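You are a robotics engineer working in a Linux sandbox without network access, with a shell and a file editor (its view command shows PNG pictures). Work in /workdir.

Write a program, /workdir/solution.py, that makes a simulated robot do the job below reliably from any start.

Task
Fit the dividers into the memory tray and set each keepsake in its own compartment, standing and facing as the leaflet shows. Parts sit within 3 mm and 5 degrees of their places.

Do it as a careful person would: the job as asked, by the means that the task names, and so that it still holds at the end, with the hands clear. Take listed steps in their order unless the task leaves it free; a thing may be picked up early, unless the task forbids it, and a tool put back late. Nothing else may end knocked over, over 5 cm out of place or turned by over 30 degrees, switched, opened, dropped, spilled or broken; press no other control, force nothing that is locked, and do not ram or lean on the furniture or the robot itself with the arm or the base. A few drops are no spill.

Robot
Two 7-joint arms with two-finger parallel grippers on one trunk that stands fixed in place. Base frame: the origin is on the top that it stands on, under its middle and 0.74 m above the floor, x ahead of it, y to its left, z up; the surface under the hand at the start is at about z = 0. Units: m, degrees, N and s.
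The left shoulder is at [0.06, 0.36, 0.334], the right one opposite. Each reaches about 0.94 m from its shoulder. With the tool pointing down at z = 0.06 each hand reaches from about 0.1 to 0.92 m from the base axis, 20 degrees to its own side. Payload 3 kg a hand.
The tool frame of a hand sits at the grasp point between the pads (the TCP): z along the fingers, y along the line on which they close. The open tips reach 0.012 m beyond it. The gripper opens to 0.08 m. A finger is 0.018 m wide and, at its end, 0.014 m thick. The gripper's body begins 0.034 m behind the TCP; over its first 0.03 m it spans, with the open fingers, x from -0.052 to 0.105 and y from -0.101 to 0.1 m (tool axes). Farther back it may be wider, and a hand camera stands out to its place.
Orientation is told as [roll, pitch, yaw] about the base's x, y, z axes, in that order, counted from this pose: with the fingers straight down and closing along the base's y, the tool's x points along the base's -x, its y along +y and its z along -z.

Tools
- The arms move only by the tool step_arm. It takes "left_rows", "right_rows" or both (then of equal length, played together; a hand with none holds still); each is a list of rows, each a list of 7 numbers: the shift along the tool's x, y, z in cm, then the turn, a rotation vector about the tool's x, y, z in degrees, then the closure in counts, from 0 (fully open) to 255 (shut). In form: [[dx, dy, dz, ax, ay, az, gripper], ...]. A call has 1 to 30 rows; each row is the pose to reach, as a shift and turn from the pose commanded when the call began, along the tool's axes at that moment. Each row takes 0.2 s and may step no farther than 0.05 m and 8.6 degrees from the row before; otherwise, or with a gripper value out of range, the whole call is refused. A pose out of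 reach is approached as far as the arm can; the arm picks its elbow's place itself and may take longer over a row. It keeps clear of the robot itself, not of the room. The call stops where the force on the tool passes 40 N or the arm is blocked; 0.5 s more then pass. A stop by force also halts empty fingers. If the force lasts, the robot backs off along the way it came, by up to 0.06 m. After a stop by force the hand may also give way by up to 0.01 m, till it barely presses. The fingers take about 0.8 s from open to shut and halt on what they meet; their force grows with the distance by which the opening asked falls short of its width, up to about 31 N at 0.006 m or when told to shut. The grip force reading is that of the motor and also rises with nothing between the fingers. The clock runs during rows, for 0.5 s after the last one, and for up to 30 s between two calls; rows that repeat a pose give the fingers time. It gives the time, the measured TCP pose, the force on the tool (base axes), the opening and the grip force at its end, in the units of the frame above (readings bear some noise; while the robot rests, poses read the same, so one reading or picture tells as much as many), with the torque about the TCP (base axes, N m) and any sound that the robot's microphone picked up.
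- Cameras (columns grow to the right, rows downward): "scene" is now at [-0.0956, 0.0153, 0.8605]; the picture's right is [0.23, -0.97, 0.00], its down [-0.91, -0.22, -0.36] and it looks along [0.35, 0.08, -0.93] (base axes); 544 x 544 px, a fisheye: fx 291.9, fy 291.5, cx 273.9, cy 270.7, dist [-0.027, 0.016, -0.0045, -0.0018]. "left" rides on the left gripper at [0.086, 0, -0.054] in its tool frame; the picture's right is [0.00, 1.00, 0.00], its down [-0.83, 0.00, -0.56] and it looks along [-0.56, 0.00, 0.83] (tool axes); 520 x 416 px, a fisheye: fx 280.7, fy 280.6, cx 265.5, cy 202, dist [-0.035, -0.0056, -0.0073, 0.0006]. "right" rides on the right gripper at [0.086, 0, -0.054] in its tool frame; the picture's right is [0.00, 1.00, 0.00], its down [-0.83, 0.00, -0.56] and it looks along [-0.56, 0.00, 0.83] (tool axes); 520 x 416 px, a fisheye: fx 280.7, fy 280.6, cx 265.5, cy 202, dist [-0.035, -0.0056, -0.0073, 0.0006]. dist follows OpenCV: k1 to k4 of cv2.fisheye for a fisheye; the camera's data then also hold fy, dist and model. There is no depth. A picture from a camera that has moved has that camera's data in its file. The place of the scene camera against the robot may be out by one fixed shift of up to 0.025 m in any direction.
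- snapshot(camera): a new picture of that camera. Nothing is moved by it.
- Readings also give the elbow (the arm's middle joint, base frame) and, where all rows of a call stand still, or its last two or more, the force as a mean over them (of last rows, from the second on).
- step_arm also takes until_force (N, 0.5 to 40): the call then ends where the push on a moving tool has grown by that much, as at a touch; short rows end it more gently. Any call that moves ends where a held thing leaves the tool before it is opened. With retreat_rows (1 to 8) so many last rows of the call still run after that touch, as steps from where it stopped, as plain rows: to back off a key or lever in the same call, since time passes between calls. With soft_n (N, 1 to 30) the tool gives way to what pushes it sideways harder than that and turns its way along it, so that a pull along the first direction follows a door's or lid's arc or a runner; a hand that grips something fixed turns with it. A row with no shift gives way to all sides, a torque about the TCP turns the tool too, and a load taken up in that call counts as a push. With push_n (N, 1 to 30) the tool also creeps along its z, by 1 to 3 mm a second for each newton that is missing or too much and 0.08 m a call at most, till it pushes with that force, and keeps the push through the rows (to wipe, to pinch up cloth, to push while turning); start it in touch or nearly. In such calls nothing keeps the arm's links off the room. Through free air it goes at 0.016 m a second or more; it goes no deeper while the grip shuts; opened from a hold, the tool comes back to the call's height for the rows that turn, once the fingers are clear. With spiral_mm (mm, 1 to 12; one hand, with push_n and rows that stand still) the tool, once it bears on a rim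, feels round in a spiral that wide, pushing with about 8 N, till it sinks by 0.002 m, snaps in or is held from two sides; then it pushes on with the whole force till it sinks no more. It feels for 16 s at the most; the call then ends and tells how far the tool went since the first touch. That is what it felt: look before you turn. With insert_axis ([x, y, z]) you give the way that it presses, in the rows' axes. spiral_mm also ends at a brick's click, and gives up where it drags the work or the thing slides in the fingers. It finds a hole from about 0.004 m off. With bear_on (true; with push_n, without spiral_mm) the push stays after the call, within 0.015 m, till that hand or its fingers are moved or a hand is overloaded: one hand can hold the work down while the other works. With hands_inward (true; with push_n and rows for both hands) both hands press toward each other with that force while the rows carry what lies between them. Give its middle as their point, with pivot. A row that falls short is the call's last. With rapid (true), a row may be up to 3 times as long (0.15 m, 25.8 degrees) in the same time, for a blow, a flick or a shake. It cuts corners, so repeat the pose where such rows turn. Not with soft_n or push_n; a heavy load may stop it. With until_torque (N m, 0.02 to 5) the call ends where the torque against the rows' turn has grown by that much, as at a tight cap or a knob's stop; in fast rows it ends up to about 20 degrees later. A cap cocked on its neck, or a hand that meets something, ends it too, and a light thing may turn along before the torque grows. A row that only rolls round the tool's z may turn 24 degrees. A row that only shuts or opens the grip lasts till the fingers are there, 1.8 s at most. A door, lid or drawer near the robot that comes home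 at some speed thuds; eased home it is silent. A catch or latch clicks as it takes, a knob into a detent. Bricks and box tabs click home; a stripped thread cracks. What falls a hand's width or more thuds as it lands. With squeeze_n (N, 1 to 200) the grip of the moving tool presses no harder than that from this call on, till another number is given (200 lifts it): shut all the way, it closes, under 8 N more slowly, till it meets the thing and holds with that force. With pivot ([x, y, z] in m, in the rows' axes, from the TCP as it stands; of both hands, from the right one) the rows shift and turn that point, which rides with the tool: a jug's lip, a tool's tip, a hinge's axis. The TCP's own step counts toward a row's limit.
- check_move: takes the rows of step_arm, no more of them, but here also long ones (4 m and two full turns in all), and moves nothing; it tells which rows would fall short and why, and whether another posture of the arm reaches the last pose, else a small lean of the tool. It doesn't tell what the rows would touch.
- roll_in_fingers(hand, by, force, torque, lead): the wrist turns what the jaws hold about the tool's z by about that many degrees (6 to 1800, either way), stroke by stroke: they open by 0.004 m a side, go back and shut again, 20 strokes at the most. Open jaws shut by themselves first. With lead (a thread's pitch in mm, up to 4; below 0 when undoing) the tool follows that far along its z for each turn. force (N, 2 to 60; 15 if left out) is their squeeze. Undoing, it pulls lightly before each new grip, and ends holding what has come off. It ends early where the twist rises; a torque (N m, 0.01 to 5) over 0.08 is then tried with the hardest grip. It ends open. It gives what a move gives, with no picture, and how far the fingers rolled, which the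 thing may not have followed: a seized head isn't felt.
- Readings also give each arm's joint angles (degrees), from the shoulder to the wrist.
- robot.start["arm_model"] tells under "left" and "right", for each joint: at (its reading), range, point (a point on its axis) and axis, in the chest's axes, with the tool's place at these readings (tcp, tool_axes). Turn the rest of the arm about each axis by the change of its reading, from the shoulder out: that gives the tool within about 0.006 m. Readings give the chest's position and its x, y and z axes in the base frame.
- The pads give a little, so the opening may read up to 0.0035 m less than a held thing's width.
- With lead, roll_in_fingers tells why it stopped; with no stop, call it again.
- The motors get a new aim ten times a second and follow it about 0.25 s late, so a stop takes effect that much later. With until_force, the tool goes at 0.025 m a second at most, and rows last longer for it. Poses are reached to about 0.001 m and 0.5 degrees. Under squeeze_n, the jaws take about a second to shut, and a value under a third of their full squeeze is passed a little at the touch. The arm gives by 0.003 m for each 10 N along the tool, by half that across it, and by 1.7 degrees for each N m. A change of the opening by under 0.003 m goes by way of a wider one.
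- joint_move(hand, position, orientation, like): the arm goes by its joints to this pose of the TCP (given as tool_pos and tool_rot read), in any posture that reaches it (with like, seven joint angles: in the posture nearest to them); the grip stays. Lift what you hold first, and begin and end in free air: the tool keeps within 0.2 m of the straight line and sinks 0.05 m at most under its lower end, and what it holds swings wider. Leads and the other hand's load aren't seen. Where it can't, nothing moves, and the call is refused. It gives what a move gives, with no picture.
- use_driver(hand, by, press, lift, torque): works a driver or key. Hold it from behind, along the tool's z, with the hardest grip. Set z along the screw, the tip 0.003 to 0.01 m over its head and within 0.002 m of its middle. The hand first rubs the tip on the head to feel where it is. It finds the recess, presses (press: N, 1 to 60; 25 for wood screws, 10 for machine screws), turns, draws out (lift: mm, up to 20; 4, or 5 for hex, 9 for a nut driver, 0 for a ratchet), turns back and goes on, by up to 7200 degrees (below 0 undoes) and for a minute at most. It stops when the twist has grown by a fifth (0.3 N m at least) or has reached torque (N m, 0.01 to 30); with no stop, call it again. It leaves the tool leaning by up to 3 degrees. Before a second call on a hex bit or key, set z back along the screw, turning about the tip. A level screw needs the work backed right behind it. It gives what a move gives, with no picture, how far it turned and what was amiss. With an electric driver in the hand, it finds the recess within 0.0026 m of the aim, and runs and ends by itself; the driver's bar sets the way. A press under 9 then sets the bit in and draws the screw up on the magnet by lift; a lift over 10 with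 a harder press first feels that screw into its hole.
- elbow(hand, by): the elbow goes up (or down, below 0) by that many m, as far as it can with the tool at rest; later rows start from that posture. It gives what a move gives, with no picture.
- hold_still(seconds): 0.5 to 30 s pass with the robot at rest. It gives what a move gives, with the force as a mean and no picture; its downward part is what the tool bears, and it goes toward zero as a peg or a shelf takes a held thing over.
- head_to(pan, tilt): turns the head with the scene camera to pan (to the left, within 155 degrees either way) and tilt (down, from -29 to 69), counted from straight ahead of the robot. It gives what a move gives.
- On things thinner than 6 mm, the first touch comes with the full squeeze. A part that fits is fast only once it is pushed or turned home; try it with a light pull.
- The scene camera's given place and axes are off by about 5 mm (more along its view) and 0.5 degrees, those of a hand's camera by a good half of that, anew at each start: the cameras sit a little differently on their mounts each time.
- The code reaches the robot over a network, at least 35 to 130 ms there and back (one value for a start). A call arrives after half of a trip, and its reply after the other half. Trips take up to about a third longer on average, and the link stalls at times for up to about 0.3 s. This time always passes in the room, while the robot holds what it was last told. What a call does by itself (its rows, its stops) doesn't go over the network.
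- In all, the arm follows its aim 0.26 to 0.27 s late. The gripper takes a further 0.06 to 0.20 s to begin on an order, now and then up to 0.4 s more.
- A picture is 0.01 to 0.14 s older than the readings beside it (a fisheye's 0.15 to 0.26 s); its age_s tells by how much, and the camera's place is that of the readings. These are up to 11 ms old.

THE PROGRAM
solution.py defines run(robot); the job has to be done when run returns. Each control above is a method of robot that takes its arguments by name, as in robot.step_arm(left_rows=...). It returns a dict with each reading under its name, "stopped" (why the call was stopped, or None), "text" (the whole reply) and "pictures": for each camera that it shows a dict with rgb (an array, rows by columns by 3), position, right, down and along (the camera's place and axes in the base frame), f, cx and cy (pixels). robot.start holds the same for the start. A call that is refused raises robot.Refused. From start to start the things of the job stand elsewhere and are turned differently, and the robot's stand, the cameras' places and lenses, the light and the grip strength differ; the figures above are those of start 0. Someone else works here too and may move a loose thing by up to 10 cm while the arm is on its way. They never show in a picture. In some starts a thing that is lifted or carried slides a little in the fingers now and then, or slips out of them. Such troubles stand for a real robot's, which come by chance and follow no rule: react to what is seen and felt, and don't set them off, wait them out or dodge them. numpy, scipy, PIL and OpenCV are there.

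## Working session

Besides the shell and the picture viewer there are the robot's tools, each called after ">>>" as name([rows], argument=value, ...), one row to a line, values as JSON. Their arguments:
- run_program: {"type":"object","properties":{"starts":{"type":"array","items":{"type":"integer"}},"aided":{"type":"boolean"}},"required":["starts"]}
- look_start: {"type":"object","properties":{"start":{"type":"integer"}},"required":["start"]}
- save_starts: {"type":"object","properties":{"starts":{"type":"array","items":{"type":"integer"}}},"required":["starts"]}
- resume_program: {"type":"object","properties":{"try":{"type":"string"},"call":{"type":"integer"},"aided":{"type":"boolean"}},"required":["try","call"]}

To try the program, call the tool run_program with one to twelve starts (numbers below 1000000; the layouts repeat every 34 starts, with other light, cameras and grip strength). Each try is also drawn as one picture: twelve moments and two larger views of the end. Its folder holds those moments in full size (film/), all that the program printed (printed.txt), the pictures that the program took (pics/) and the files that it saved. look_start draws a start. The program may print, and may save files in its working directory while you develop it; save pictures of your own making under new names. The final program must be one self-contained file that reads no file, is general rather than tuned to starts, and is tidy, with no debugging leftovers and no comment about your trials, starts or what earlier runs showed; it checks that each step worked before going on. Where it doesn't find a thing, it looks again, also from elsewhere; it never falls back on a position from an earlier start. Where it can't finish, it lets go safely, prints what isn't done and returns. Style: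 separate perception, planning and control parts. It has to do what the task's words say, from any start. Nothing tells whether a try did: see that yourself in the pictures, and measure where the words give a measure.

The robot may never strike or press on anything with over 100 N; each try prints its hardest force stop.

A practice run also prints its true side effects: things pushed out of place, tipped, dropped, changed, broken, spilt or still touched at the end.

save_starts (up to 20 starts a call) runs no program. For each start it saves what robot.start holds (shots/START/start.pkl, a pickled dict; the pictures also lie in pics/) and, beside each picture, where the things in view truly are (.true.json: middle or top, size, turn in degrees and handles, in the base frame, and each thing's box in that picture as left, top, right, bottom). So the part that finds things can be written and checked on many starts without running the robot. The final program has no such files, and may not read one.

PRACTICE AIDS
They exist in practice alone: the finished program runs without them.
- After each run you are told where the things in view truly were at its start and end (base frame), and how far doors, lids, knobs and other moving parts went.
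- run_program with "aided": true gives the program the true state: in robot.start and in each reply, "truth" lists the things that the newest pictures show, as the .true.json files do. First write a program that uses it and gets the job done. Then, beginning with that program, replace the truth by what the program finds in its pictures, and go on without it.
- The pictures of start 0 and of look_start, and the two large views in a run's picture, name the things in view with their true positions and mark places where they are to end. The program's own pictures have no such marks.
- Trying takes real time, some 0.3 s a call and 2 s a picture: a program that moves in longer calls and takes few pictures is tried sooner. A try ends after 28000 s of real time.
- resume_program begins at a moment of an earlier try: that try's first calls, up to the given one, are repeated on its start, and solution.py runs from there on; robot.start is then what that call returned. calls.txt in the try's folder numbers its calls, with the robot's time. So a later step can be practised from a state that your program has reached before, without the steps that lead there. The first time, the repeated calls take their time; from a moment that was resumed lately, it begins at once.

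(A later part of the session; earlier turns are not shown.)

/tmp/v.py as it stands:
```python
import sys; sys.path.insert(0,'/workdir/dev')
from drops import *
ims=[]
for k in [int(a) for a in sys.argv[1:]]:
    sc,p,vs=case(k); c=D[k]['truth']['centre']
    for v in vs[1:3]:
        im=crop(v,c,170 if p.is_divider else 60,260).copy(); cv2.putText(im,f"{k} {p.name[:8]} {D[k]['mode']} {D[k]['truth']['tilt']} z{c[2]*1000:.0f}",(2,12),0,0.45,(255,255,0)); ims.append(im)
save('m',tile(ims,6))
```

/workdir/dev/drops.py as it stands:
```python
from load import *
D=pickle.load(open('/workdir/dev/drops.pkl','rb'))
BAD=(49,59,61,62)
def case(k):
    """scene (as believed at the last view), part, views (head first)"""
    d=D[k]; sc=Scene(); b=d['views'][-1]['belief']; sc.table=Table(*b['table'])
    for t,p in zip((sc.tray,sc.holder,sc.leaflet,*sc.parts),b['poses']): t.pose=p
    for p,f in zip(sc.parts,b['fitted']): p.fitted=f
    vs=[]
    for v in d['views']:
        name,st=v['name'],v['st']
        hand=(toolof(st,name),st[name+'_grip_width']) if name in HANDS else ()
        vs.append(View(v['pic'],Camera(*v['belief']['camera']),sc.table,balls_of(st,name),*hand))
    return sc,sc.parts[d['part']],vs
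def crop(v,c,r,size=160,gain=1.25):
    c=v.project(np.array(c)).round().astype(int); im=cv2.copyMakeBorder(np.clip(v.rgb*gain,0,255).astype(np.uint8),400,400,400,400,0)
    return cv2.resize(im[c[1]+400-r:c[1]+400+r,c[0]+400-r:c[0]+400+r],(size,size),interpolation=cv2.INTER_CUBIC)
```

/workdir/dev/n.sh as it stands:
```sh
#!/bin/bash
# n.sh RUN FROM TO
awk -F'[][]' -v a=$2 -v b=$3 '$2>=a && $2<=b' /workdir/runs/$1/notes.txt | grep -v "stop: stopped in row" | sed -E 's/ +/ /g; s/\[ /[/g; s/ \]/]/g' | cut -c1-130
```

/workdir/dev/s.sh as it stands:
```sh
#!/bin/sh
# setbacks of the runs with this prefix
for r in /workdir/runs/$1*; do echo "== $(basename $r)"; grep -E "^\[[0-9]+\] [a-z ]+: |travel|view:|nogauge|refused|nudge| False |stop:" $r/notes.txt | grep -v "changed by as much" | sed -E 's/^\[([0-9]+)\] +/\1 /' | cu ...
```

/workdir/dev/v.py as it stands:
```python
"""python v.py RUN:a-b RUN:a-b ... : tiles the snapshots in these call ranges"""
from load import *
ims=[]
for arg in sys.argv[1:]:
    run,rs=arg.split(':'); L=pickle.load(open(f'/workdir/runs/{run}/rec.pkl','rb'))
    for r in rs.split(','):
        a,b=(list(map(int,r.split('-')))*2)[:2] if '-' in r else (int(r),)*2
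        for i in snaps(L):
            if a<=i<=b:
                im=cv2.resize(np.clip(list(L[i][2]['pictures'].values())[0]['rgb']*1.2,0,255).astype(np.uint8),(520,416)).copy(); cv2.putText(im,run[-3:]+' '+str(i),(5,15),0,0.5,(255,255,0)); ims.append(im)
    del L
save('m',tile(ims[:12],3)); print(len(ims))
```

>>> run_program(starts=[157,158,159,160,161,162,163,164,165,166,167,168])

```text
start 157: the program ran to its end; ended at 1224 s after 830 calls; force stops 0; side effects: none; picture: runs/031_start157/film.png
truly, at the start (base frame, m): memory tray middle [0.278, 0.126, 0.017], turned -175.0 degrees; long divider middle [0.4, 0.431, 0.018], turned -66.0 degrees; long divider middle [0.439, 0.448, 0.018], turned -66.0 degrees; short divider middle [0.285, 0.381, 0.018], turned -66.0 degrees; short divider middle [0.323, 0.398, 0.018], turned -66.0 degrees; short divider middle [0.362, 0.415, 0.018], turned -66.0 degrees; beach photo block middle [0.507, -0.034, 0.009], turned -54.0 degrees; yellow star middle [0.279, -0.087, 0.008], turned -178.0 degrees; toy lighthouse middle [0.466, 0.027, 0.023], turned 2.0 degrees; toy boat middle [0.378, -0.042, 0.015], turned 163.0 degrees; brass compass middle [0.474, -0.198, 0.008], turned 56.0 degrees; heart keepsake middle [0.338, -0.309, 0.008], turned 155.0 degrees; toy beach hut middle [0.153, -0.161, 0.017], turned -66.0 degrees; sand bottle middle [0.502, 0.168, 0.021], turned 142.0 degrees; sunset photo block middle [0.382, -0.188, 0.009], turned -164.0 degrees; toy pail middle [0.586, -0.185, 0.014], turned 43.0 degrees
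truly, at the end (base frame, m): memory tray middle [0.279, 0.129, 0.017], turned -175.0 degrees; long divider middle [0.282, 0.098, 0.022], turned -175.0 degrees; long divider middle [0.276, 0.16, 0.022], turned -175.0 degrees; short divider middle [0.341, 0.135, 0.022], turned -85.0 degrees; short divider middle [0.279, 0.129, 0.022], turned -85.0 degrees; short divider middle [0.217, 0.123, 0.022], turned -85.0 degrees; beach photo block middle [0.377, 0.076, 0.018], turned -175.0 degrees; yellow star middle [0.254, 0.064, 0.018], turned -175.0 degrees; toy lighthouse middle [0.192, 0.058, 0.033], turned 62.0 degrees; toy boat middle [0.371, 0.139, 0.025], turned -173.0 degrees; brass compass middle [0.309, 0.132, 0.018], turned 95.0 degrees; heart keepsake middle [0.248, 0.126, 0.018], turned 5.0 degrees; toy beach hut middle [0.186, 0.12, 0.026], turned 6.0 degrees; sand bottle middle [0.364, 0.201, 0.03], turned 148.0 degrees; sunset photo block middle [0.303, 0.194, 0.018], turned -175.0 degrees; toy pail middle [0.242, 0.189, 0.023], turned 69.0 degrees
[830] All parts are in their places. | real 984 {'head_to': 0, 'joint_move': 217, 'snapshot': 182, 'step_arm': 400, 'check_move': 10, 'hold_still': 21}

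start 158: the program ran to its end; ended at 959 s after 710 calls; force stops 0; side effects: none; picture: runs/031_start158/film.png
truly, at the start (base frame, m): memory tray middle [0.273, 0.044, 0.017], turned -174.0 degrees; long divider middle [0.352, 0.311, 0.018], turned -77.0 degrees; long divider middle [0.393, 0.321, 0.018], turned -77.0 degrees; short divider middle [0.229, 0.281, 0.018], turned -77.0 degrees; short divider middle [0.27, 0.291, 0.018], turned -77.0 degrees; short divider middle [0.311, 0.301, 0.018], turned -77.0 degrees; beach photo block middle [0.542, -0.222, 0.009], turned -19.0 degrees; yellow star middle [0.239, -0.348, 0.008], turned 131.0 degrees; toy lighthouse middle [0.459, 0.002, 0.023], turned 86.0 degrees; toy boat middle [0.34, -0.269, 0.015], turned -115.0 degrees; brass compass middle [0.474, -0.107, 0.008], turned -162.0 degrees; heart keepsake middle [0.381, -0.347, 0.008], turned 92.0 degrees; toy beach hut middle [0.22, -0.269, 0.017], turned -175.0 degrees; sand bottle middle [0.249, -0.208, 0.021], turned -18.0 degrees; sunset photo block middle [0.222, -0.142, 0.009], turned -64.0 degrees; toy pail middle [0.458, -0.443, 0.014], turned 111.0 degrees
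truly, at the end (base frame, m): memory tray middle [0.273, 0.046, 0.017], turned -174.0 degrees; long divider middle [0.27, 0.077, 0.022], turned 6.0 degrees; long divider middle [0.276, 0.015, 0.022], turned 6.0 degrees; short divider middle [0.334, 0.052, 0.022], turned -84.0 degrees; short divider middle [0.273, 0.046, 0.022], turned -84.0 degrees; short divider middle [0.211, 0.039, 0.022], turned -84.0 degrees; beach photo block middle [0.371, -0.006, 0.018], turned -174.0 degrees; yellow star middle [0.251, -0.02, 0.018], turned -103.0 degrees; toy lighthouse middle [0.188, -0.026, 0.033], turned 114.0 degrees; toy boat middle [0.366, 0.056, 0.025], turned -176.0 degrees; brass compass middle [0.304, 0.05, 0.018], turned -84.0 degrees; heart keepsake middle [0.242, 0.042, 0.018], turned -173.0 degrees; toy beach hut middle [0.181, 0.036, 0.026], turned -174.0 degrees; sand bottle middle [0.358, 0.117, 0.03], turned -12.0 degrees; sunset photo block middle [0.298, 0.11, 0.018], turned -176.0 degrees; toy pail middle [0.236, 0.105, 0.023], turned -153.0 degrees
[710] All parts are in their places. | real 782 {'head_to': 0, 'joint_move': 144, 'snapshot': 160, 'step_arm': 360, 'check_move': 8, 'hold_still': 18}

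start 159: the program ran to its end; ended at 976 s after 696 calls; force stops 0; side effects: none; picture: runs/031_start159/film.png
truly, at the start (base frame, m): memory tray middle [0.341, 0.15, 0.017], turned 1.0 degrees; long divider middle [0.382, 0.399, 0.018], turned -76.0 degrees; long divider middle [0.423, 0.409, 0.018], turned -76.0 degrees; short divider middle [0.26, 0.369, 0.018], turned -76.0 degrees; short divider middle [0.301, 0.379, 0.018], turned -76.0 degrees; short divider middle [0.341, 0.389, 0.018], turned -76.0 degrees; beach photo block middle [0.071, -0.191, 0.009], turned 113.0 degrees; yellow star middle [0.241, -0.299, 0.008], turned -139.0 degrees; toy lighthouse middle [0.321, -0.012, 0.023], turned -10.0 degrees; toy boat middle [0.118, 0.064, 0.015], turned -10.0 degrees; brass compass middle [0.49, -0.265, 0.008], turned -25.0 degrees; heart keepsake middle [0.377, -0.13, 0.008], turned -20.0 degrees; toy beach hut middle [0.471, -0.058, 0.017], turned -178.0 degrees; sand bottle middle [0.241, -0.058, 0.021], turned -140.0 degrees; sunset photo block middle [0.257, -0.172, 0.009], turned -127.0 degrees; toy pail middle [0.529, 0.093, 0.014], turned -171.0 degrees
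truly, at the end (base frame, m): memory tray middle [0.34, 0.147, 0.017], turned 1.0 degrees; long divider middle [0.34, 0.178, 0.022], turned 1.0 degrees; long divider middle [0.34, 0.116, 0.022], turned -179.0 degrees; short divider middle [0.278, 0.146, 0.022], turned -89.0 degrees; short divider middle [0.34, 0.147, 0.022], turned -89.0 degrees; short divider middle [0.402, 0.148, 0.022], turned -89.0 degrees; beach photo block middle [0.246, 0.207, 0.018], turned 1.0 degrees; yellow star middle [0.367, 0.21, 0.018], turned 73.0 degrees; toy lighthouse middle [0.431, 0.21, 0.033], turned 12.0 degrees; toy boat middle [0.248, 0.146, 0.025], turned 1.0 degrees; brass compass middle [0.308, 0.146, 0.018], turned 90.0 degrees; heart keepsake middle [0.371, 0.148, 0.018], turned 1.0 degrees; toy beach hut middle [0.433, 0.149, 0.026], turned 179.0 degrees; sand bottle middle [0.248, 0.084, 0.03], turned 179.0 degrees; sunset photo block middle [0.31, 0.085, 0.018], turned 1.0 degrees; toy pail middle [0.371, 0.085, 0.023], turned -125.0 degrees
[696] All parts are in their places. | real 779 {'head_to': 1, 'joint_move': 138, 'snapshot': 149, 'step_arm': 374, 'check_move': 8, 'hold_still': 19}

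start 160: the program ran to its end; ended at 983 s after 712 calls; force stops 0; side effects: none; picture: runs/031_start160/film.png
truly, at the start (base frame, m): memory tray middle [0.361, 0.126, 0.017], turned -90.0 degrees; long divider middle [0.377, 0.44, 0.018], turned -99.0 degrees; long divider middle [0.419, 0.434, 0.018], turned -99.0 degrees; short divider middle [0.253, 0.459, 0.018], turned -99.0 degrees; short divider middle [0.294, 0.453, 0.018], turned -99.0 degrees; short divider middle [0.336, 0.447, 0.018], turned -99.0 degrees; beach photo block middle [0.079, -0.172, 0.009], turned -70.0 degrees; yellow star middle [0.244, -0.187, 0.008], turned 179.0 degrees; toy lighthouse middle [0.51, -0.037, 0.023], turned 54.0 degrees; toy boat middle [0.484, -0.194, 0.015], turned -35.0 degrees; brass compass middle [0.312, -0.092, 0.008], turned -154.0 degrees; heart keepsake middle [0.194, 0.132, 0.008], turned 165.0 degrees; toy beach hut middle [0.476, -0.103, 0.017], turned 80.0 degrees; sand bottle middle [0.182, 0.008, 0.021], turned -124.0 degrees; sunset photo block middle [0.37, -0.163, 0.009], turned 76.0 degrees; toy pail middle [0.156, -0.136, 0.014], turned -41.0 degrees
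truly, at the end (base frame, m): memory tray middle [0.361, 0.128, 0.017], turned -89.0 degrees; long divider middle [0.33, 0.128, 0.022], turned -89.0 degrees; long divider middle [0.392, 0.128, 0.022], turned -89.0 degrees; short divider middle [0.36, 0.19, 0.022], turned -179.0 degrees; short divider middle [0.361, 0.128, 0.022], turned -179.0 degrees; short divider middle [0.361, 0.066, 0.022], turned 0.0 degrees; beach photo block middle [0.422, 0.221, 0.018], turned -89.0 degrees; yellow star middle [0.424, 0.095, 0.018], turned -161.0 degrees; toy lighthouse middle [0.423, 0.036, 0.033], turned 99.0 degrees; toy boat middle [0.36, 0.222, 0.025], turned -87.0 degrees; brass compass middle [0.361, 0.16, 0.018], turned -90.0 degrees; heart keepsake middle [0.362, 0.098, 0.018], turned -89.0 degrees; toy beach hut middle [0.361, 0.035, 0.026], turned 91.0 degrees; sand bottle middle [0.297, 0.221, 0.03], turned -169.0 degrees; sunset photo block middle [0.298, 0.158, 0.018], turned -90.0 degrees; toy pail middle [0.3, 0.095, 0.023], turned -33.0 degrees
[712] All parts are in their places. | real 785 {'head_to': 0, 'joint_move': 148, 'snapshot': 140, 'step_arm': 377, 'check_move': 10, 'hold_still': 24}

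start 161: the program ran to its end; ended at 1079 s after 773 calls; force stops 0; side effects: none; picture: runs/031_start161/film.png
truly, at the start (base frame, m): memory tray middle [0.316, -0.197, 0.017], turned -99.0 degrees; long divider middle [0.287, 0.124, 0.018], turned -112.0 degrees; long divider middle [0.326, 0.108, 0.018], turned -112.0 degrees; short divider middle [0.171, 0.172, 0.018], turned -112.0 degrees; short divider middle [0.209, 0.156, 0.018], turned -112.0 degrees; short divider middle [0.248, 0.14, 0.018], turned -112.0 degrees; beach photo block middle [0.535, -0.492, 0.009], turned 63.0 degrees; yellow star middle [0.112, -0.131, 0.008], turned 46.0 degrees; toy lighthouse middle [0.167, -0.542, 0.023], turned -16.0 degrees; toy boat middle [0.407, -0.436, 0.015], turned -74.0 degrees; brass compass middle [0.321, -0.456, 0.008], turned 126.0 degrees; heart keepsake middle [0.424, -0.593, 0.008], turned 90.0 degrees; toy beach hut middle [0.333, -0.573, 0.017], turned 3.0 degrees; sand bottle middle [0.517, -0.364, 0.021], turned -165.0 degrees; sunset photo block middle [0.264, -0.533, 0.009], turned -24.0 degrees; toy pail middle [0.526, -0.424, 0.014], turned -175.0 degrees
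truly, at the end (base frame, m): memory tray middle [0.314, -0.196, 0.017], turned -99.0 degrees; long divider middle [0.284, -0.191, 0.022], turned -99.0 degrees; long divider middle [0.345, -0.201, 0.022], turned -99.0 degrees; short divider middle [0.324, -0.135, 0.022], turned 171.0 degrees; short divider middle [0.314, -0.196, 0.022], turned 171.0 degrees; short divider middle [0.305, -0.258, 0.022], turned -9.0 degrees; beach photo block middle [0.39, -0.114, 0.018], turned -99.0 degrees; yellow star middle [0.368, -0.238, 0.018], turned 118.0 degrees; toy lighthouse middle [0.361, -0.297, 0.033], turned 42.0 degrees; toy boat middle [0.329, -0.105, 0.025], turned -99.0 degrees; brass compass middle [0.319, -0.166, 0.018], turned 171.0 degrees; heart keepsake middle [0.309, -0.227, 0.018], turned -99.0 degrees; toy beach hut middle [0.301, -0.288, 0.026], turned 82.0 degrees; sand bottle middle [0.267, -0.095, 0.03], turned -115.0 degrees; sunset photo block middle [0.257, -0.156, 0.018], turned -98.0 degrees; toy pail middle [0.248, -0.216, 0.023], turned -118.0 degrees
[773] All parts are in their places. | real 867 {'head_to': 0, 'joint_move': 186, 'snapshot': 170, 'step_arm': 365, 'check_move': 7, 'hold_still': 19}

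start 162: the program ran to its end; ended at 1031 s after 740 calls; force stops 0; side effects: none; picture: runs/031_start162/film.png
truly, at the start (base frame, m): memory tray middle [0.336, 0.01, 0.017], turned -90.0 degrees; long divider middle [0.36, 0.328, 0.018], turned -92.0 degrees; long divider middle [0.402, 0.327, 0.018], turned -92.0 degrees; short divider middle [0.234, 0.332, 0.018], turned -92.0 degrees; short divider middle [0.276, 0.331, 0.018], turned -92.0 degrees; short divider middle [0.318, 0.33, 0.018], turned -92.0 degrees; beach photo block middle [0.371, -0.423, 0.009], turned 95.0 degrees; yellow star middle [0.149, -0.025, 0.008], turned 85.0 degrees; toy lighthouse middle [0.312, -0.166, 0.023], turned 144.0 degrees; toy boat middle [0.554, -0.246, 0.015], turned 133.0 degrees; brass compass middle [0.285, -0.329, 0.008], turned -21.0 degrees; heart keepsake middle [0.48, -0.236, 0.008], turned -50.0 degrees; toy beach hut middle [0.483, -0.035, 0.017], turned 39.0 degrees; sand bottle middle [0.43, -0.176, 0.021], turned 57.0 degrees; sunset photo block middle [0.192, -0.314, 0.009], turned -32.0 degrees; toy pail middle [0.387, -0.341, 0.014], turned -38.0 degrees
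truly, at the end (base frame, m): memory tray middle [0.334, 0.009, 0.017], turned -90.0 degrees; long divider middle [0.303, 0.009, 0.022], turned -90.0 degrees; long divider middle [0.365, 0.009, 0.022], turned -90.0 degrees; short divider middle [0.334, 0.071, 0.022], turned 0.0 degrees; short divider middle [0.334, 0.01, 0.022], turned 0.0 degrees; short divider middle [0.334, -0.053, 0.022], turned 0.0 degrees; beach photo block middle [0.396, 0.103, 0.018], turned -90.0 degrees; yellow star middle [0.394, -0.023, 0.018], turned 126.0 degrees; toy lighthouse middle [0.396, -0.084, 0.033], turned -171.0 degrees; toy boat middle [0.334, 0.103, 0.025], turned -88.0 degrees; brass compass middle [0.334, 0.04, 0.018], turned 90.0 degrees; heart keepsake middle [0.333, -0.023, 0.018], turned -91.0 degrees; toy beach hut middle [0.333, -0.084, 0.026], turned 90.0 degrees; sand bottle middle [0.272, 0.102, 0.03], turned 57.0 degrees; sunset photo block middle [0.272, 0.04, 0.018], turned -91.0 degrees; toy pail middle [0.272, -0.021, 0.023], turned -8.0 degrees
[740] All parts are in their places. | real 866 {'head_to': 1, 'joint_move': 148, 'snapshot': 181, 'step_arm': 410, 'check_move': 8, 'hold_still': 22}

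start 163: the program ran to its end; ended at 957 s after 693 calls; force stops 0; side effects: none; picture: runs/031_start163/film.png
truly, at the start (base frame, m): memory tray middle [0.368, -0.098, 0.017], turned 91.0 degrees; long divider middle [0.29, 0.184, 0.018], turned -68.0 degrees; long divider middle [0.329, 0.199, 0.018], turned -68.0 degrees; short divider middle [0.173, 0.138, 0.018], turned -68.0 degrees; short divider middle [0.212, 0.153, 0.018], turned -68.0 degrees; short divider middle [0.251, 0.169, 0.018], turned -68.0 degrees; beach photo block middle [0.474, -0.323, 0.009], turned 75.0 degrees; yellow star middle [0.007, -0.163, 0.008], turned 162.0 degrees; toy lighthouse middle [0.528, -0.124, 0.023], turned -95.0 degrees; toy boat middle [0.299, -0.419, 0.015], turned 86.0 degrees; brass compass middle [0.409, -0.552, 0.008], turned 100.0 degrees; heart keepsake middle [0.377, -0.297, 0.008], turned 169.0 degrees; toy beach hut middle [0.223, -0.28, 0.017], turned -57.0 degrees; sand bottle middle [0.189, -0.471, 0.021], turned 20.0 degrees; sunset photo block middle [0.173, -0.008, 0.009], turned 128.0 degrees; toy pail middle [0.23, -0.354, 0.014], turned 149.0 degrees
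truly, at the end (base frame, m): memory tray middle [0.368, -0.098, 0.017], turned 90.0 degrees; long divider middle [0.399, -0.098, 0.022], turned -90.0 degrees; long divider middle [0.337, -0.098, 0.022], turned -90.0 degrees; short divider middle [0.368, -0.16, 0.022], turned -180.0 degrees; short divider middle [0.368, -0.098, 0.022], turned 0.0 degrees; short divider middle [0.367, -0.036, 0.022], turned 0.0 degrees; beach photo block middle [0.308, -0.192, 0.018], turned 91.0 degrees; yellow star middle [0.306, -0.069, 0.018], turned 163.0 degrees; toy lighthouse middle [0.306, -0.006, 0.033], turned -136.0 degrees; toy boat middle [0.369, -0.19, 0.025], turned 91.0 degrees; brass compass middle [0.368, -0.129, 0.018], turned -179.0 degrees; heart keepsake middle [0.368, -0.067, 0.018], turned 91.0 degrees; toy beach hut middle [0.367, -0.005, 0.026], turned -91.0 degrees; sand bottle middle [0.431, -0.189, 0.03], turned 42.0 degrees; sunset photo block middle [0.429, -0.129, 0.018], turned 91.0 degrees; toy pail middle [0.429, -0.068, 0.023], turned -145.0 degrees
[693] All parts are in their places. | real 784 {'head_to': 0, 'joint_move': 159, 'snapshot': 149, 'step_arm': 358, 'check_move': 8, 'hold_still': 17}

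start 164: the program ran to its end; ended at 1068 s after 785 calls; force stops 0; side effects: none; picture: runs/031_start164/film.png
truly, at the start (base frame, m): memory tray middle [0.336, 0.11, 0.017], turned -90.0 degrees; long divider middle [0.41, 0.432, 0.018], turned -67.0 degrees; long divider middle [0.449, 0.448, 0.018], turned -67.0 degrees; short divider middle [0.294, 0.383, 0.018], turned -67.0 degrees; short divider middle [0.333, 0.399, 0.018], turned -67.0 degrees; short divider middle [0.372, 0.415, 0.018], turned -67.0 degrees; beach photo block middle [0.463, -0.186, 0.009], turned -58.0 degrees; yellow star middle [0.308, -0.181, 0.008], turned -53.0 degrees; toy lighthouse middle [0.386, -0.244, 0.023], turned 65.0 degrees; toy boat middle [0.101, -0.238, 0.015], turned 120.0 degrees; brass compass middle [0.174, 0.178, 0.008], turned -67.0 degrees; heart keepsake middle [0.314, -0.285, 0.008], turned 165.0 degrees; toy beach hut middle [0.491, 0.014, 0.017], turned 16.0 degrees; sand bottle middle [0.494, 0.202, 0.021], turned -167.0 degrees; sunset photo block middle [0.419, -0.093, 0.009], turned 83.0 degrees; toy pail middle [0.208, -0.183, 0.014], turned 148.0 degrees
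truly, at the end (base frame, m): memory tray middle [0.334, 0.108, 0.017], turned -90.0 degrees; long divider middle [0.303, 0.108, 0.022], turned -90.0 degrees; long divider middle [0.365, 0.108, 0.022], turned -90.0 degrees; short divider middle [0.334, 0.17, 0.022], turned 0.0 degrees; short divider middle [0.334, 0.108, 0.022], turned 0.0 degrees; short divider middle [0.334, 0.047, 0.022], turned 0.0 degrees; beach photo block middle [0.397, 0.201, 0.018], turned -90.0 degrees; yellow star middle [0.397, 0.077, 0.018], turned -90.0 degrees; toy lighthouse middle [0.396, 0.015, 0.033], turned 65.0 degrees; toy boat middle [0.333, 0.202, 0.025], turned 90.0 degrees; brass compass middle [0.334, 0.14, 0.018], turned -91.0 degrees; heart keepsake middle [0.333, 0.077, 0.018], turned -90.0 degrees; toy beach hut middle [0.333, 0.015, 0.026], turned 90.0 degrees; sand bottle middle [0.272, 0.201, 0.03], turned -163.0 degrees; sunset photo block middle [0.271, 0.14, 0.018], turned -91.0 degrees; toy pail middle [0.272, 0.077, 0.023], turned -166.0 degrees
[785] All parts are in their places. | real 894 {'head_to': 0, 'joint_move': 157, 'snapshot': 178, 'step_arm': 396, 'check_move': 8, 'hold_still': 22}

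start 165: the program ran to its end; ended at 971 s after 702 calls; force stops 0; side effects: none; picture: runs/031_start165/film.png
truly, at the start (base frame, m): memory tray middle [0.329, 0.223, 0.017], turned -90.0 degrees; long divider middle [0.405, 0.518, 0.018], turned -105.0 degrees; long divider middle [0.445, 0.507, 0.018], turned -105.0 degrees; short divider middle [0.283, 0.549, 0.018], turned -105.0 degrees; short divider middle [0.323, 0.539, 0.018], turned -105.0 degrees; short divider middle [0.364, 0.528, 0.018], turned -105.0 degrees; beach photo block middle [0.313, -0.227, 0.009], turned 73.0 degrees; yellow star middle [0.586, -0.024, 0.008], turned 6.0 degrees; toy lighthouse middle [0.475, 0.096, 0.023], turned 152.0 degrees; toy boat middle [0.502, -0.205, 0.015], turned -85.0 degrees; brass compass middle [0.296, -0.008, 0.008], turned -127.0 degrees; heart keepsake middle [0.109, -0.124, 0.008], turned -178.0 degrees; toy beach hut middle [0.495, -0.001, 0.017], turned 46.0 degrees; sand bottle middle [0.108, -0.056, 0.021], turned -86.0 degrees; sunset photo block middle [0.226, 0.024, 0.009], turned 110.0 degrees; toy pail middle [0.412, 0.015, 0.014], turned -9.0 degrees
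truly, at the end (base frame, m): memory tray middle [0.325, 0.221, 0.017], turned -90.0 degrees; long divider middle [0.294, 0.221, 0.022], turned -90.0 degrees; long divider middle [0.356, 0.221, 0.022], turned -90.0 degrees; short divider middle [0.325, 0.283, 0.022], turned -180.0 degrees; short divider middle [0.325, 0.221, 0.022], turned -180.0 degrees; short divider middle [0.325, 0.159, 0.022], turned -180.0 degrees; beach photo block middle [0.385, 0.315, 0.018], turned -89.0 degrees; yellow star middle [0.386, 0.19, 0.018], turned 54.0 degrees; toy lighthouse middle [0.388, 0.129, 0.033], turned 151.0 degrees; toy boat middle [0.325, 0.313, 0.025], turned -92.0 degrees; brass compass middle [0.324, 0.253, 0.018], turned -90.0 degrees; heart keepsake middle [0.324, 0.189, 0.018], turned -89.0 degrees; toy beach hut middle [0.325, 0.129, 0.026], turned 90.0 degrees; sand bottle middle [0.262, 0.314, 0.03], turned -131.0 degrees; sunset photo block middle [0.263, 0.252, 0.018], turned -90.0 degrees; toy pail middle [0.263, 0.189, 0.023], turned -8.0 degrees
[702] All parts are in their places. | real 803 {'head_to': 1, 'joint_move': 148, 'snapshot': 156, 'step_arm': 370, 'check_move': 8, 'hold_still': 18}

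start 166: the program ran to its end; ended at 1071 s after 801 calls; force stops 0; side effects: none; picture: runs/031_start166/film.png
truly, at the start (base frame, m): memory tray middle [0.35, 0.097, 0.017], turned -97.0 degrees; long divider middle [0.414, 0.388, 0.018], turned -90.0 degrees; long divider middle [0.456, 0.388, 0.018], turned -90.0 degrees; short divider middle [0.288, 0.387, 0.018], turned -90.0 degrees; short divider middle [0.33, 0.387, 0.018], turned -90.0 degrees; short divider middle [0.372, 0.388, 0.018], turned -90.0 degrees; beach photo block middle [0.156, -0.008, 0.009], turned 153.0 degrees; yellow star middle [0.438, -0.174, 0.008], turned 153.0 degrees; toy lighthouse middle [0.311, -0.221, 0.023], turned 101.0 degrees; toy boat middle [0.19, -0.226, 0.015], turned 42.0 degrees; brass compass middle [0.243, -0.121, 0.008], turned 128.0 degrees; heart keepsake middle [0.275, -0.327, 0.008], turned -38.0 degrees; toy beach hut middle [0.146, 0.142, 0.017], turned -86.0 degrees; sand bottle middle [0.478, -0.107, 0.021], turned -84.0 degrees; sunset photo block middle [0.125, -0.125, 0.009], turned -105.0 degrees; toy pail middle [0.538, -0.272, 0.014], turned -32.0 degrees
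truly, at the end (base frame, m): memory tray middle [0.348, 0.098, 0.017], turned -97.0 degrees; long divider middle [0.379, 0.094, 0.022], turned -97.0 degrees; long divider middle [0.317, 0.102, 0.022], turned -97.0 degrees; short divider middle [0.355, 0.159, 0.022], turned -7.0 degrees; short divider middle [0.348, 0.098, 0.022], turned -7.0 degrees; short divider middle [0.341, 0.036, 0.022], turned -7.0 degrees; beach photo block middle [0.421, 0.182, 0.018], turned -98.0 degrees; yellow star middle [0.404, 0.058, 0.018], turned 120.0 degrees; toy lighthouse middle [0.398, -0.002, 0.033], turned 137.0 degrees; toy boat middle [0.359, 0.192, 0.025], turned 85.0 degrees; brass compass middle [0.352, 0.13, 0.018], turned 173.0 degrees; heart keepsake middle [0.344, 0.068, 0.018], turned -97.0 degrees; toy beach hut middle [0.337, 0.006, 0.026], turned -96.0 degrees; sand bottle middle [0.298, 0.198, 0.03], turned -25.0 degrees; sunset photo block middle [0.291, 0.138, 0.018], turned -97.0 degrees; toy pail middle [0.283, 0.074, 0.023], turned 50.0 degrees
[801] All parts are in their places. | real 938 {'head_to': 0, 'joint_move': 183, 'snapshot': 186, 'step_arm': 396, 'check_move': 8, 'hold_still': 25}

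start 167: the program ran to its end; ended at 884 s after 654 calls; force stops 0; side effects: none; picture: runs/031_start167/film.png
truly, at the start (base frame, m): memory tray middle [0.351, -0.033, 0.017], turned -82.0 degrees; long divider middle [0.341, 0.303, 0.018], turned -75.0 degrees; long divider middle [0.381, 0.314, 0.018], turned -75.0 degrees; short divider middle [0.219, 0.272, 0.018], turned -75.0 degrees; short divider middle [0.259, 0.282, 0.018], turned -75.0 degrees; short divider middle [0.3, 0.293, 0.018], turned -75.0 degrees; beach photo block middle [0.407, -0.227, 0.009], turned 100.0 degrees; yellow star middle [0.251, -0.387, 0.008], turned 150.0 degrees; toy lighthouse middle [0.537, -0.286, 0.023], turned -99.0 degrees; toy boat middle [0.329, -0.462, 0.015], turned -100.0 degrees; brass compass middle [0.22, -0.226, 0.008], turned -135.0 degrees; heart keepsake middle [0.154, -0.014, 0.008], turned 69.0 degrees; toy beach hut middle [0.469, -0.272, 0.017], turned 64.0 degrees; sand bottle middle [0.504, -0.133, 0.021], turned 96.0 degrees; sunset photo block middle [0.319, -0.276, 0.009], turned 104.0 degrees; toy pail middle [0.138, -0.204, 0.014], turned -44.0 degrees
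truly, at the end (base frame, m): memory tray middle [0.348, -0.033, 0.017], turned -82.0 degrees; long divider middle [0.318, -0.038, 0.022], turned -82.0 degrees; long divider middle [0.379, -0.029, 0.022], turned -82.0 degrees; short divider middle [0.341, 0.028, 0.022], turned 8.0 degrees; short divider middle [0.349, -0.034, 0.022], turned 8.0 degrees; short divider middle [0.357, -0.095, 0.022], turned 8.0 degrees; beach photo block middle [0.398, 0.067, 0.018], turned -83.0 degrees; yellow star middle [0.412, -0.055, 0.018], turned 61.0 degrees; toy lighthouse middle [0.423, -0.117, 0.033], turned -92.0 degrees; toy boat middle [0.337, 0.06, 0.025], turned -82.0 degrees; brass compass middle [0.344, -0.002, 0.018], turned -173.0 degrees; heart keepsake middle [0.352, -0.064, 0.018], turned -82.0 degrees; toy beach hut middle [0.36, -0.126, 0.026], turned 98.0 degrees; sand bottle middle [0.276, 0.051, 0.03], turned 149.0 degrees; sunset photo block middle [0.283, -0.011, 0.018], turned -82.0 degrees; toy pail middle [0.29, -0.071, 0.023], turned -37.0 degrees
[654] All parts are in their places. | real 787 {'head_to': 0, 'joint_move': 148, 'snapshot': 144, 'step_arm': 383, 'check_move': 7, 'hold_still': 22}

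start 168: the program ran to its end; ended at 1004 s after 702 calls; force stops 0; side effects: none; picture: runs/031_start168/film.png
truly, at the start (base frame, m): memory tray middle [0.288, -0.193, 0.017], turned -92.0 degrees; long divider middle [0.282, 0.116, 0.018], turned -87.0 degrees; long divider middle [0.324, 0.118, 0.018], turned -87.0 degrees; short divider middle [0.156, 0.11, 0.018], turned -87.0 degrees; short divider middle [0.198, 0.112, 0.018], turned -87.0 degrees; short divider middle [0.24, 0.114, 0.018], turned -87.0 degrees; beach photo block middle [0.286, -0.514, 0.009], turned -45.0 degrees; yellow star middle [0.111, -0.169, 0.008], turned -159.0 degrees; toy lighthouse middle [0.483, -0.26, 0.023], turned 122.0 degrees; toy boat middle [0.25, -0.418, 0.015], turned -91.0 degrees; brass compass middle [0.236, -0.624, 0.008], turned 176.0 degrees; heart keepsake middle [0.372, -0.534, 0.008], turned 5.0 degrees; toy beach hut middle [0.51, -0.374, 0.017], turned -24.0 degrees; sand bottle middle [0.398, -0.378, 0.021], turned 111.0 degrees; sunset photo block middle [0.375, -0.605, 0.009], turned 30.0 degrees; toy pail middle [0.481, -0.452, 0.014], turned -71.0 degrees
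truly, at the end (base frame, m): memory tray middle [0.288, -0.196, 0.017], turned -93.0 degrees; long divider middle [0.319, -0.197, 0.022], turned -93.0 degrees; long divider middle [0.257, -0.195, 0.022], turned -93.0 degrees; short divider middle [0.29, -0.134, 0.022], turned -3.0 degrees; short divider middle [0.288, -0.196, 0.022], turned -3.0 degrees; short divider middle [0.285, -0.258, 0.022], turned -3.0 degrees; beach photo block middle [0.354, -0.106, 0.018], turned -93.0 degrees; yellow star middle [0.348, -0.231, 0.018], turned -165.0 degrees; toy lighthouse middle [0.345, -0.293, 0.033], turned 134.0 degrees; toy boat middle [0.293, -0.104, 0.025], turned 87.0 degrees; brass compass middle [0.289, -0.165, 0.018], turned -93.0 degrees; heart keepsake middle [0.286, -0.227, 0.018], turned -92.0 degrees; toy beach hut middle [0.283, -0.29, 0.026], turned -95.0 degrees; sand bottle middle [0.229, -0.1, 0.03], turned -71.0 degrees; sunset photo block middle [0.227, -0.163, 0.018], turned -93.0 degrees; toy pail middle [0.223, -0.224, 0.023], turned -40.0 degrees
[702] All parts are in their places. | real 841 {'head_to': 0, 'joint_move': 175, 'snapshot': 152, 'step_arm': 373, 'check_move': 7, 'hold_still': 21}
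```

```bash
cd /workdir; ls runs/031_start157 runs/031_start157/film | head -40; grep -l "truly" -r runs/031_start157 --include=*.txt --include=*.json | head; grep -n "heart" runs/031_start157/notes.txt | sed -E 's/ +/ /g' | cut -c1-120; dev/s.sh 031 110 22 | grep -v "nudge\|lies otherwise"
```

```text
runs/031_start157:
calls.txt
film
film.png
notes.txt
pics
printed.txt
rec.pkl
solution.py

runs/031_start157/film:
00_0s.png
01_44s.png
02_78s.png
03_134s.png
04_206s.png
05_313s.png
06_443s.png
07_607s.png
08_750s.png
09_928s.png
10_1084s.png
11_1224s.png
226:[578] heart right 7.6 True 33 [-5. 2. 19.] 15 15 0
227:[581] see heart [ 338.8 -308.5 -0. ] 154.99 c4.4 v1.00 e0.90
228:[584] see heart [ 338.9 -308.4 -0. ] 154.93 c4.4 v1.00 e0.91
231:[590] heart: it slipped out of the fingers
234:[603] locate heart [ 421. -319.4 8.5] -146 tilt 0 c4.3 v0.88 e0.84 s-0.5 4
235:[603] heart right 6.3 True 33 [-3. 4. 19.] 0 0 0
236:[606] see heart [ 420.1 -318.8 -0. ] -144.88 c4.0 v1.00 e0.91
237:[609] see heart [ 419.9 -318.6 -0. ] -145.13 c3.7 v1.00 e0.86
248:[631] error heart [ 2.6 -0. 0. ] [ 0. 0. -0.] 0.89 0.89
249:[631] heart nudge right 0.6
251:[634] error heart [2.5 0. 0. ] [0. 0. 0.6] 0.84 0.84
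255:[642] error heart [0.3 0.7 0. ] [ 0. 0. -0.3] 0.83 0.83
339:[814] error heart [0.2 0.6 0. ] [ 0. 0. -0.7] 0.78 0.78
== 031_start157
119 long divider: it slipped out of the fingers
120 stop: stopped in row 2 (left hand): the held thing left the tool; the commanded pose is now the measured o
148 long divider right -1.4 False 4 [100.   0.   6.] 0 0 180
172 long divider: the other hand didn't get round it
176 stop: stopped (right hand): the held thing left the tool; the commanded pose is now the measured one
177 travel: it slipped out of the fingers
177 long divider: it slipped out of the fingers
195 long divider left -0.5 False 24 [87.  6. 12.] 0 0 90
536 compass: it isn't where it was
590 heart: it slipped out of the fingers
591 stop: stopped in row 1 (right hand): the held thing left the tool; the commanded pose is now the measured 
== 031_start158
== 031_start159
307 beach photo: the arm can't reach there
== 031_start160
239 nogauge [-6.9  5.9 21.7 -8.2  6.2 44.5] [ 0.3  0.9 -0.4] [-0.03 -0.03  0.  ]
239 short divider: it doesn't find the tray's wall
251 nogauge [-4.8  7.  18.2 -6.4  6.5 42.4] [0.2 0.4 0.4] [-0.02  0.    0.  ]
251 short divider: it doesn't find the tray's wall
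== 031_start161
40 joint_move refused [  5.7 -45.2 -32.4 130.1 -23.2 103.1  14.7] [ 16. -63. -68. 170. -49.  88.  33.]
41 travel: the right arm didn't get where it was sent
42 joint_move refused [  1.4 -44.4 -49.4 172.4 -33.9  73.1  18.8] [ 16. -63. -68. 170. -49.  88.  33.]
43 travel: the right arm didn't get where it was sent
44 joint_move refused [  1.  -44.7 -49.  172.4 -33.9  73.   18.8] [ 16. -63. -68. 170. -49.  88.  33.]
45 travel: the right arm didn't get where it was sent
45 view: the right arm didn't get where it was sent
275 joint_move refused [  3.5  18.3  56.1 146.  146.1 -27.7 -23.6] [ 16.  10.  45. 125. 134.  11. -54.]
315 beach photo: it isn't where it was
548 heart: it slipped out of the fingers
549 stop: stopped in row 2 (right hand): the held thing left the tool; the commanded pose is now the measured 
666 joint_move refused [-15.3  11.3   3.8 154.7 136.7 -23.  -36.5] [ -3.   2.  -6. 135. 125.  16. -67.]
== 031_start162
== 031_start163
559 joint_move refused [ -18.4   -3.3  -37.5  155.7 -148.3  -24.7   -7.4] [   5.    2.  -31.  160. -105.   28.
== 031_start164
399 boat left 7.2 False 29 [ 3. -3. 19.] 29 29 0
405 boat left 6.6 False 16 [ -0. -11.  29.] 24 24 0
409 boat left 7.4 False 29 [ 3. -3. 19.] 29 29 0
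413 boat: it isn't where it was
417 boat left 7.4 False 29 [ 3. -3. 19.] 29 29 0
420 boat: it isn't where it was
424 boat left 7.1 False 29 [ 3. -3. 19.] 29 29 0
427 boat: it isn't where it was
431 boat left 7.5 False 29 [ 3. -3. 19.] 29 29 0
434 boat: it isn't where it was
438 boat left 7.3 False 29 [ 3. -3. 19.] 29 29 0
441 boat: it isn't where it was
445 boat left 7.4 False 29 [ 3. -3. 19.] 29 29 0
== 031_start165
352 star: it isn't where it was
== 031_start166
486 stop: stopped (left hand): the held thing left the tool; the commanded pose is now the measured one
487 travel: it slipped out of the fingers
487 compass: it slipped out of the fingers
== 031_start167
389 joint_move refused [  28.8    5.   -53.   155.5 -145.9  -17.1   39.9] [  46.    9.  -46.  150. -110.   27.
390 travel: the right arm didn't get where it was sent
== 031_start168
207 joint_move refused [ 11.3  19.6  60.  146.8 142.5 -28.6  16.1] [ 23.  11.  49. 126. 131.  10. -15.]
266 joint_move refused [ 11.8  20.2  51.4 142.4 146.3 -28.9   4.1] [ 24.  12.  41. 122. 134.  10. -26.]
438 joint_move refused [ -30.6   11.   -14.2  156.5 -150.   -26.6 -163.2] [ -18.    2.  -23.  137. -155.   12.
```

```bash
cd /workdir; export OMP_NUM_THREADS=1 OPENBLAS_NUM_THREADS=1; dev/n.sh 031_start157 603 643 | cut -c1-150; echo; dev/n.sh 031_start164 398 500 | cut -c1-110 | grep -v "tray \|held"; cd dev; python v.py 031_start157:609-642,814 031_start164:402,405,413
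```

```text
[603] locate heart [421. -319.4 8.5] -146 tilt 0 c4.3 v0.88 e0.84 s-0.5 4
[603] heart right 6.3 True 33 [-3. 4. 19.] 0 0 0
[606] see heart [420.1 -318.8 -0.] -144.88 c4.0 v1.00 e0.91
[609] see heart [419.9 -318.6 -0.] -145.13 c3.7 v1.00 e0.86
[612] gripped 0.0327 0.033 [0.3 0.2 0.5]
[613] ref [-0.4 -0.8 0.] -0.6
[619] tray [279.4 128.8] -174.83 0.89
[619] held [-1.2 0.5 -0.1] [0. -0.3 2.5] 0.74 0.88
[622] tray [279.2 128.8] -174.85 0.84
[622] held [-1.2 0.6 -0.1] [0. -0.2 2.6] 0.88 0.88
[625] tray [279.3 128.8] -174.87 0.83
[625] held [-1.6 0.6 0.2] [0. -0.4 3.3] 0.82 0.91
[627] down 0.0189 [-0.8 0.6 18.6]
[631] tray [279.3 128.6] -174.8 0.88
[631] error heart [2.6 -0. 0.] [0. 0. -0.] 0.89 0.89
[631] heart nudge right 0.6
[634] tray [279.3 128.5] -174.79 0.8
[634] error heart [2.5 0. 0.] [0. 0. 0.6] 0.84 0.84
[642] tray [279.3 128.7] -174.82 0.83
[642] error heart [0.3 0.7 0.] [0. 0. -0.3] 0.83 0.83
[642] beach hut left 8.6 True 28 [0. 0. 38.] 0 0 0

[399] error lighthouse [0. 0.9 0.] [0. 0. -0.] 0.8 0.8
[399] boat left 7.2 False 29 [3. -3. 19.] 29 29 0
[404] see boat [96.5 -234.3 0.] 150.73 c2.3 v0.76 e0.51
[404] boat: it lies otherwise than was thought
[405] boat left 6.6 False 16 [-0. -11. 29.] 24 24 0
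[409] see boat [100.7 -237.8 0.] -59.3 c3.1 v0.82 e0.72
[409] boat: it lies otherwise than was thought
[409] boat left 7.4 False 29 [3. -3. 19.] 29 29 0
[413] see boat [98.6 -235. 0.] -39.93 c2.5 v0.76 e0.43
[413] boat: it isn't where it was
[417] suspects [(105, -232, 4.1), (167, -404, 4.0)]
[417] locate boat [100.3 -238. 16.] 119 tilt 0 c4.0 v1.00 e0.88 s-1.3 1
[417] boat left 7.4 False 29 [3. -3. 19.] 29 29 0
[420] see boat [97.1 -234.2 -0.] 145.29 c2.5 v0.76 e0.44
[420] boat: it isn't where it was
[424] suspects [(105, -234, 4.2), (167, -399, 3.9)]
[424] locate boat [100.8 -238.1 16.] -62 tilt 0 c3.9 v1.00 e0.86 s-1.3 1
[424] boat left 7.1 False 29 [3. -3. 19.] 29 29 0
[427] see boat [99.5 -236.4 0.] -47.59 c2.7 v0.74 e0.42
[427] boat: it isn't where it was
[431] suspects [(104, -234, 4.1), (169, -404, 3.9)]
[431] locate boat [100.2 -238. 16.] 119 tilt 0 c4.0 v1.00 e0.89 s-1.3 1
[431] boat left 7.5 False 29 [3. -3. 19.] 29 29 0
[434] see boat [96.9 -234. 0.] 148.2 c2.4 v0.76 e0.45
[434] boat: it isn't where it was
[438] suspects [(104, -234, 4.2), (167, -414, 3.9)]
[438] locate boat [100.6 -238.1 16.] 119 tilt 0 c4.0 v1.00 e0.86 s-1.3 1
[438] boat left 7.3 False 29 [3. -3. 19.] 29 29 0
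[441] see boat [98.7 -235.9 0.] 135.15 c2.5 v0.74 e0.50
[441] boat: it isn't where it was
[445] suspects [(105, -230, 4.1), (167, -410, 4.0)]
[445] locate boat [100.7 -238. 16.] 119 tilt 0 c4.0 v1.00 e0.87 s-1.3 1
[445] boat left 7.4 False 29 [3. -3. 19.] 29 29 0
[448] see boat [100.6 -237.9 0.] 127.34 c2.6 v0.72 e0.62
[454] gripped 0.0281 0.0293 [-0.3 -0.3 0.5]
[468] boat right 3.6 True 12 [0. 0. 28.] 0 0 0
[475] see boat [301.4 -120.7 0.] 172.21 c4.0 v1.00 e0.84
[478] see boat [301.7 -120.8 -0.] 172.6 c3.9 v1.00 e0.75
[482] gripped 0.0108 0.012 [-0.2 3.3 -1.5]
[483] ref [-0. 0.6 -0.] -1.8
[498] down 0.0 [-1.2 0.3 -0.7]
10
```

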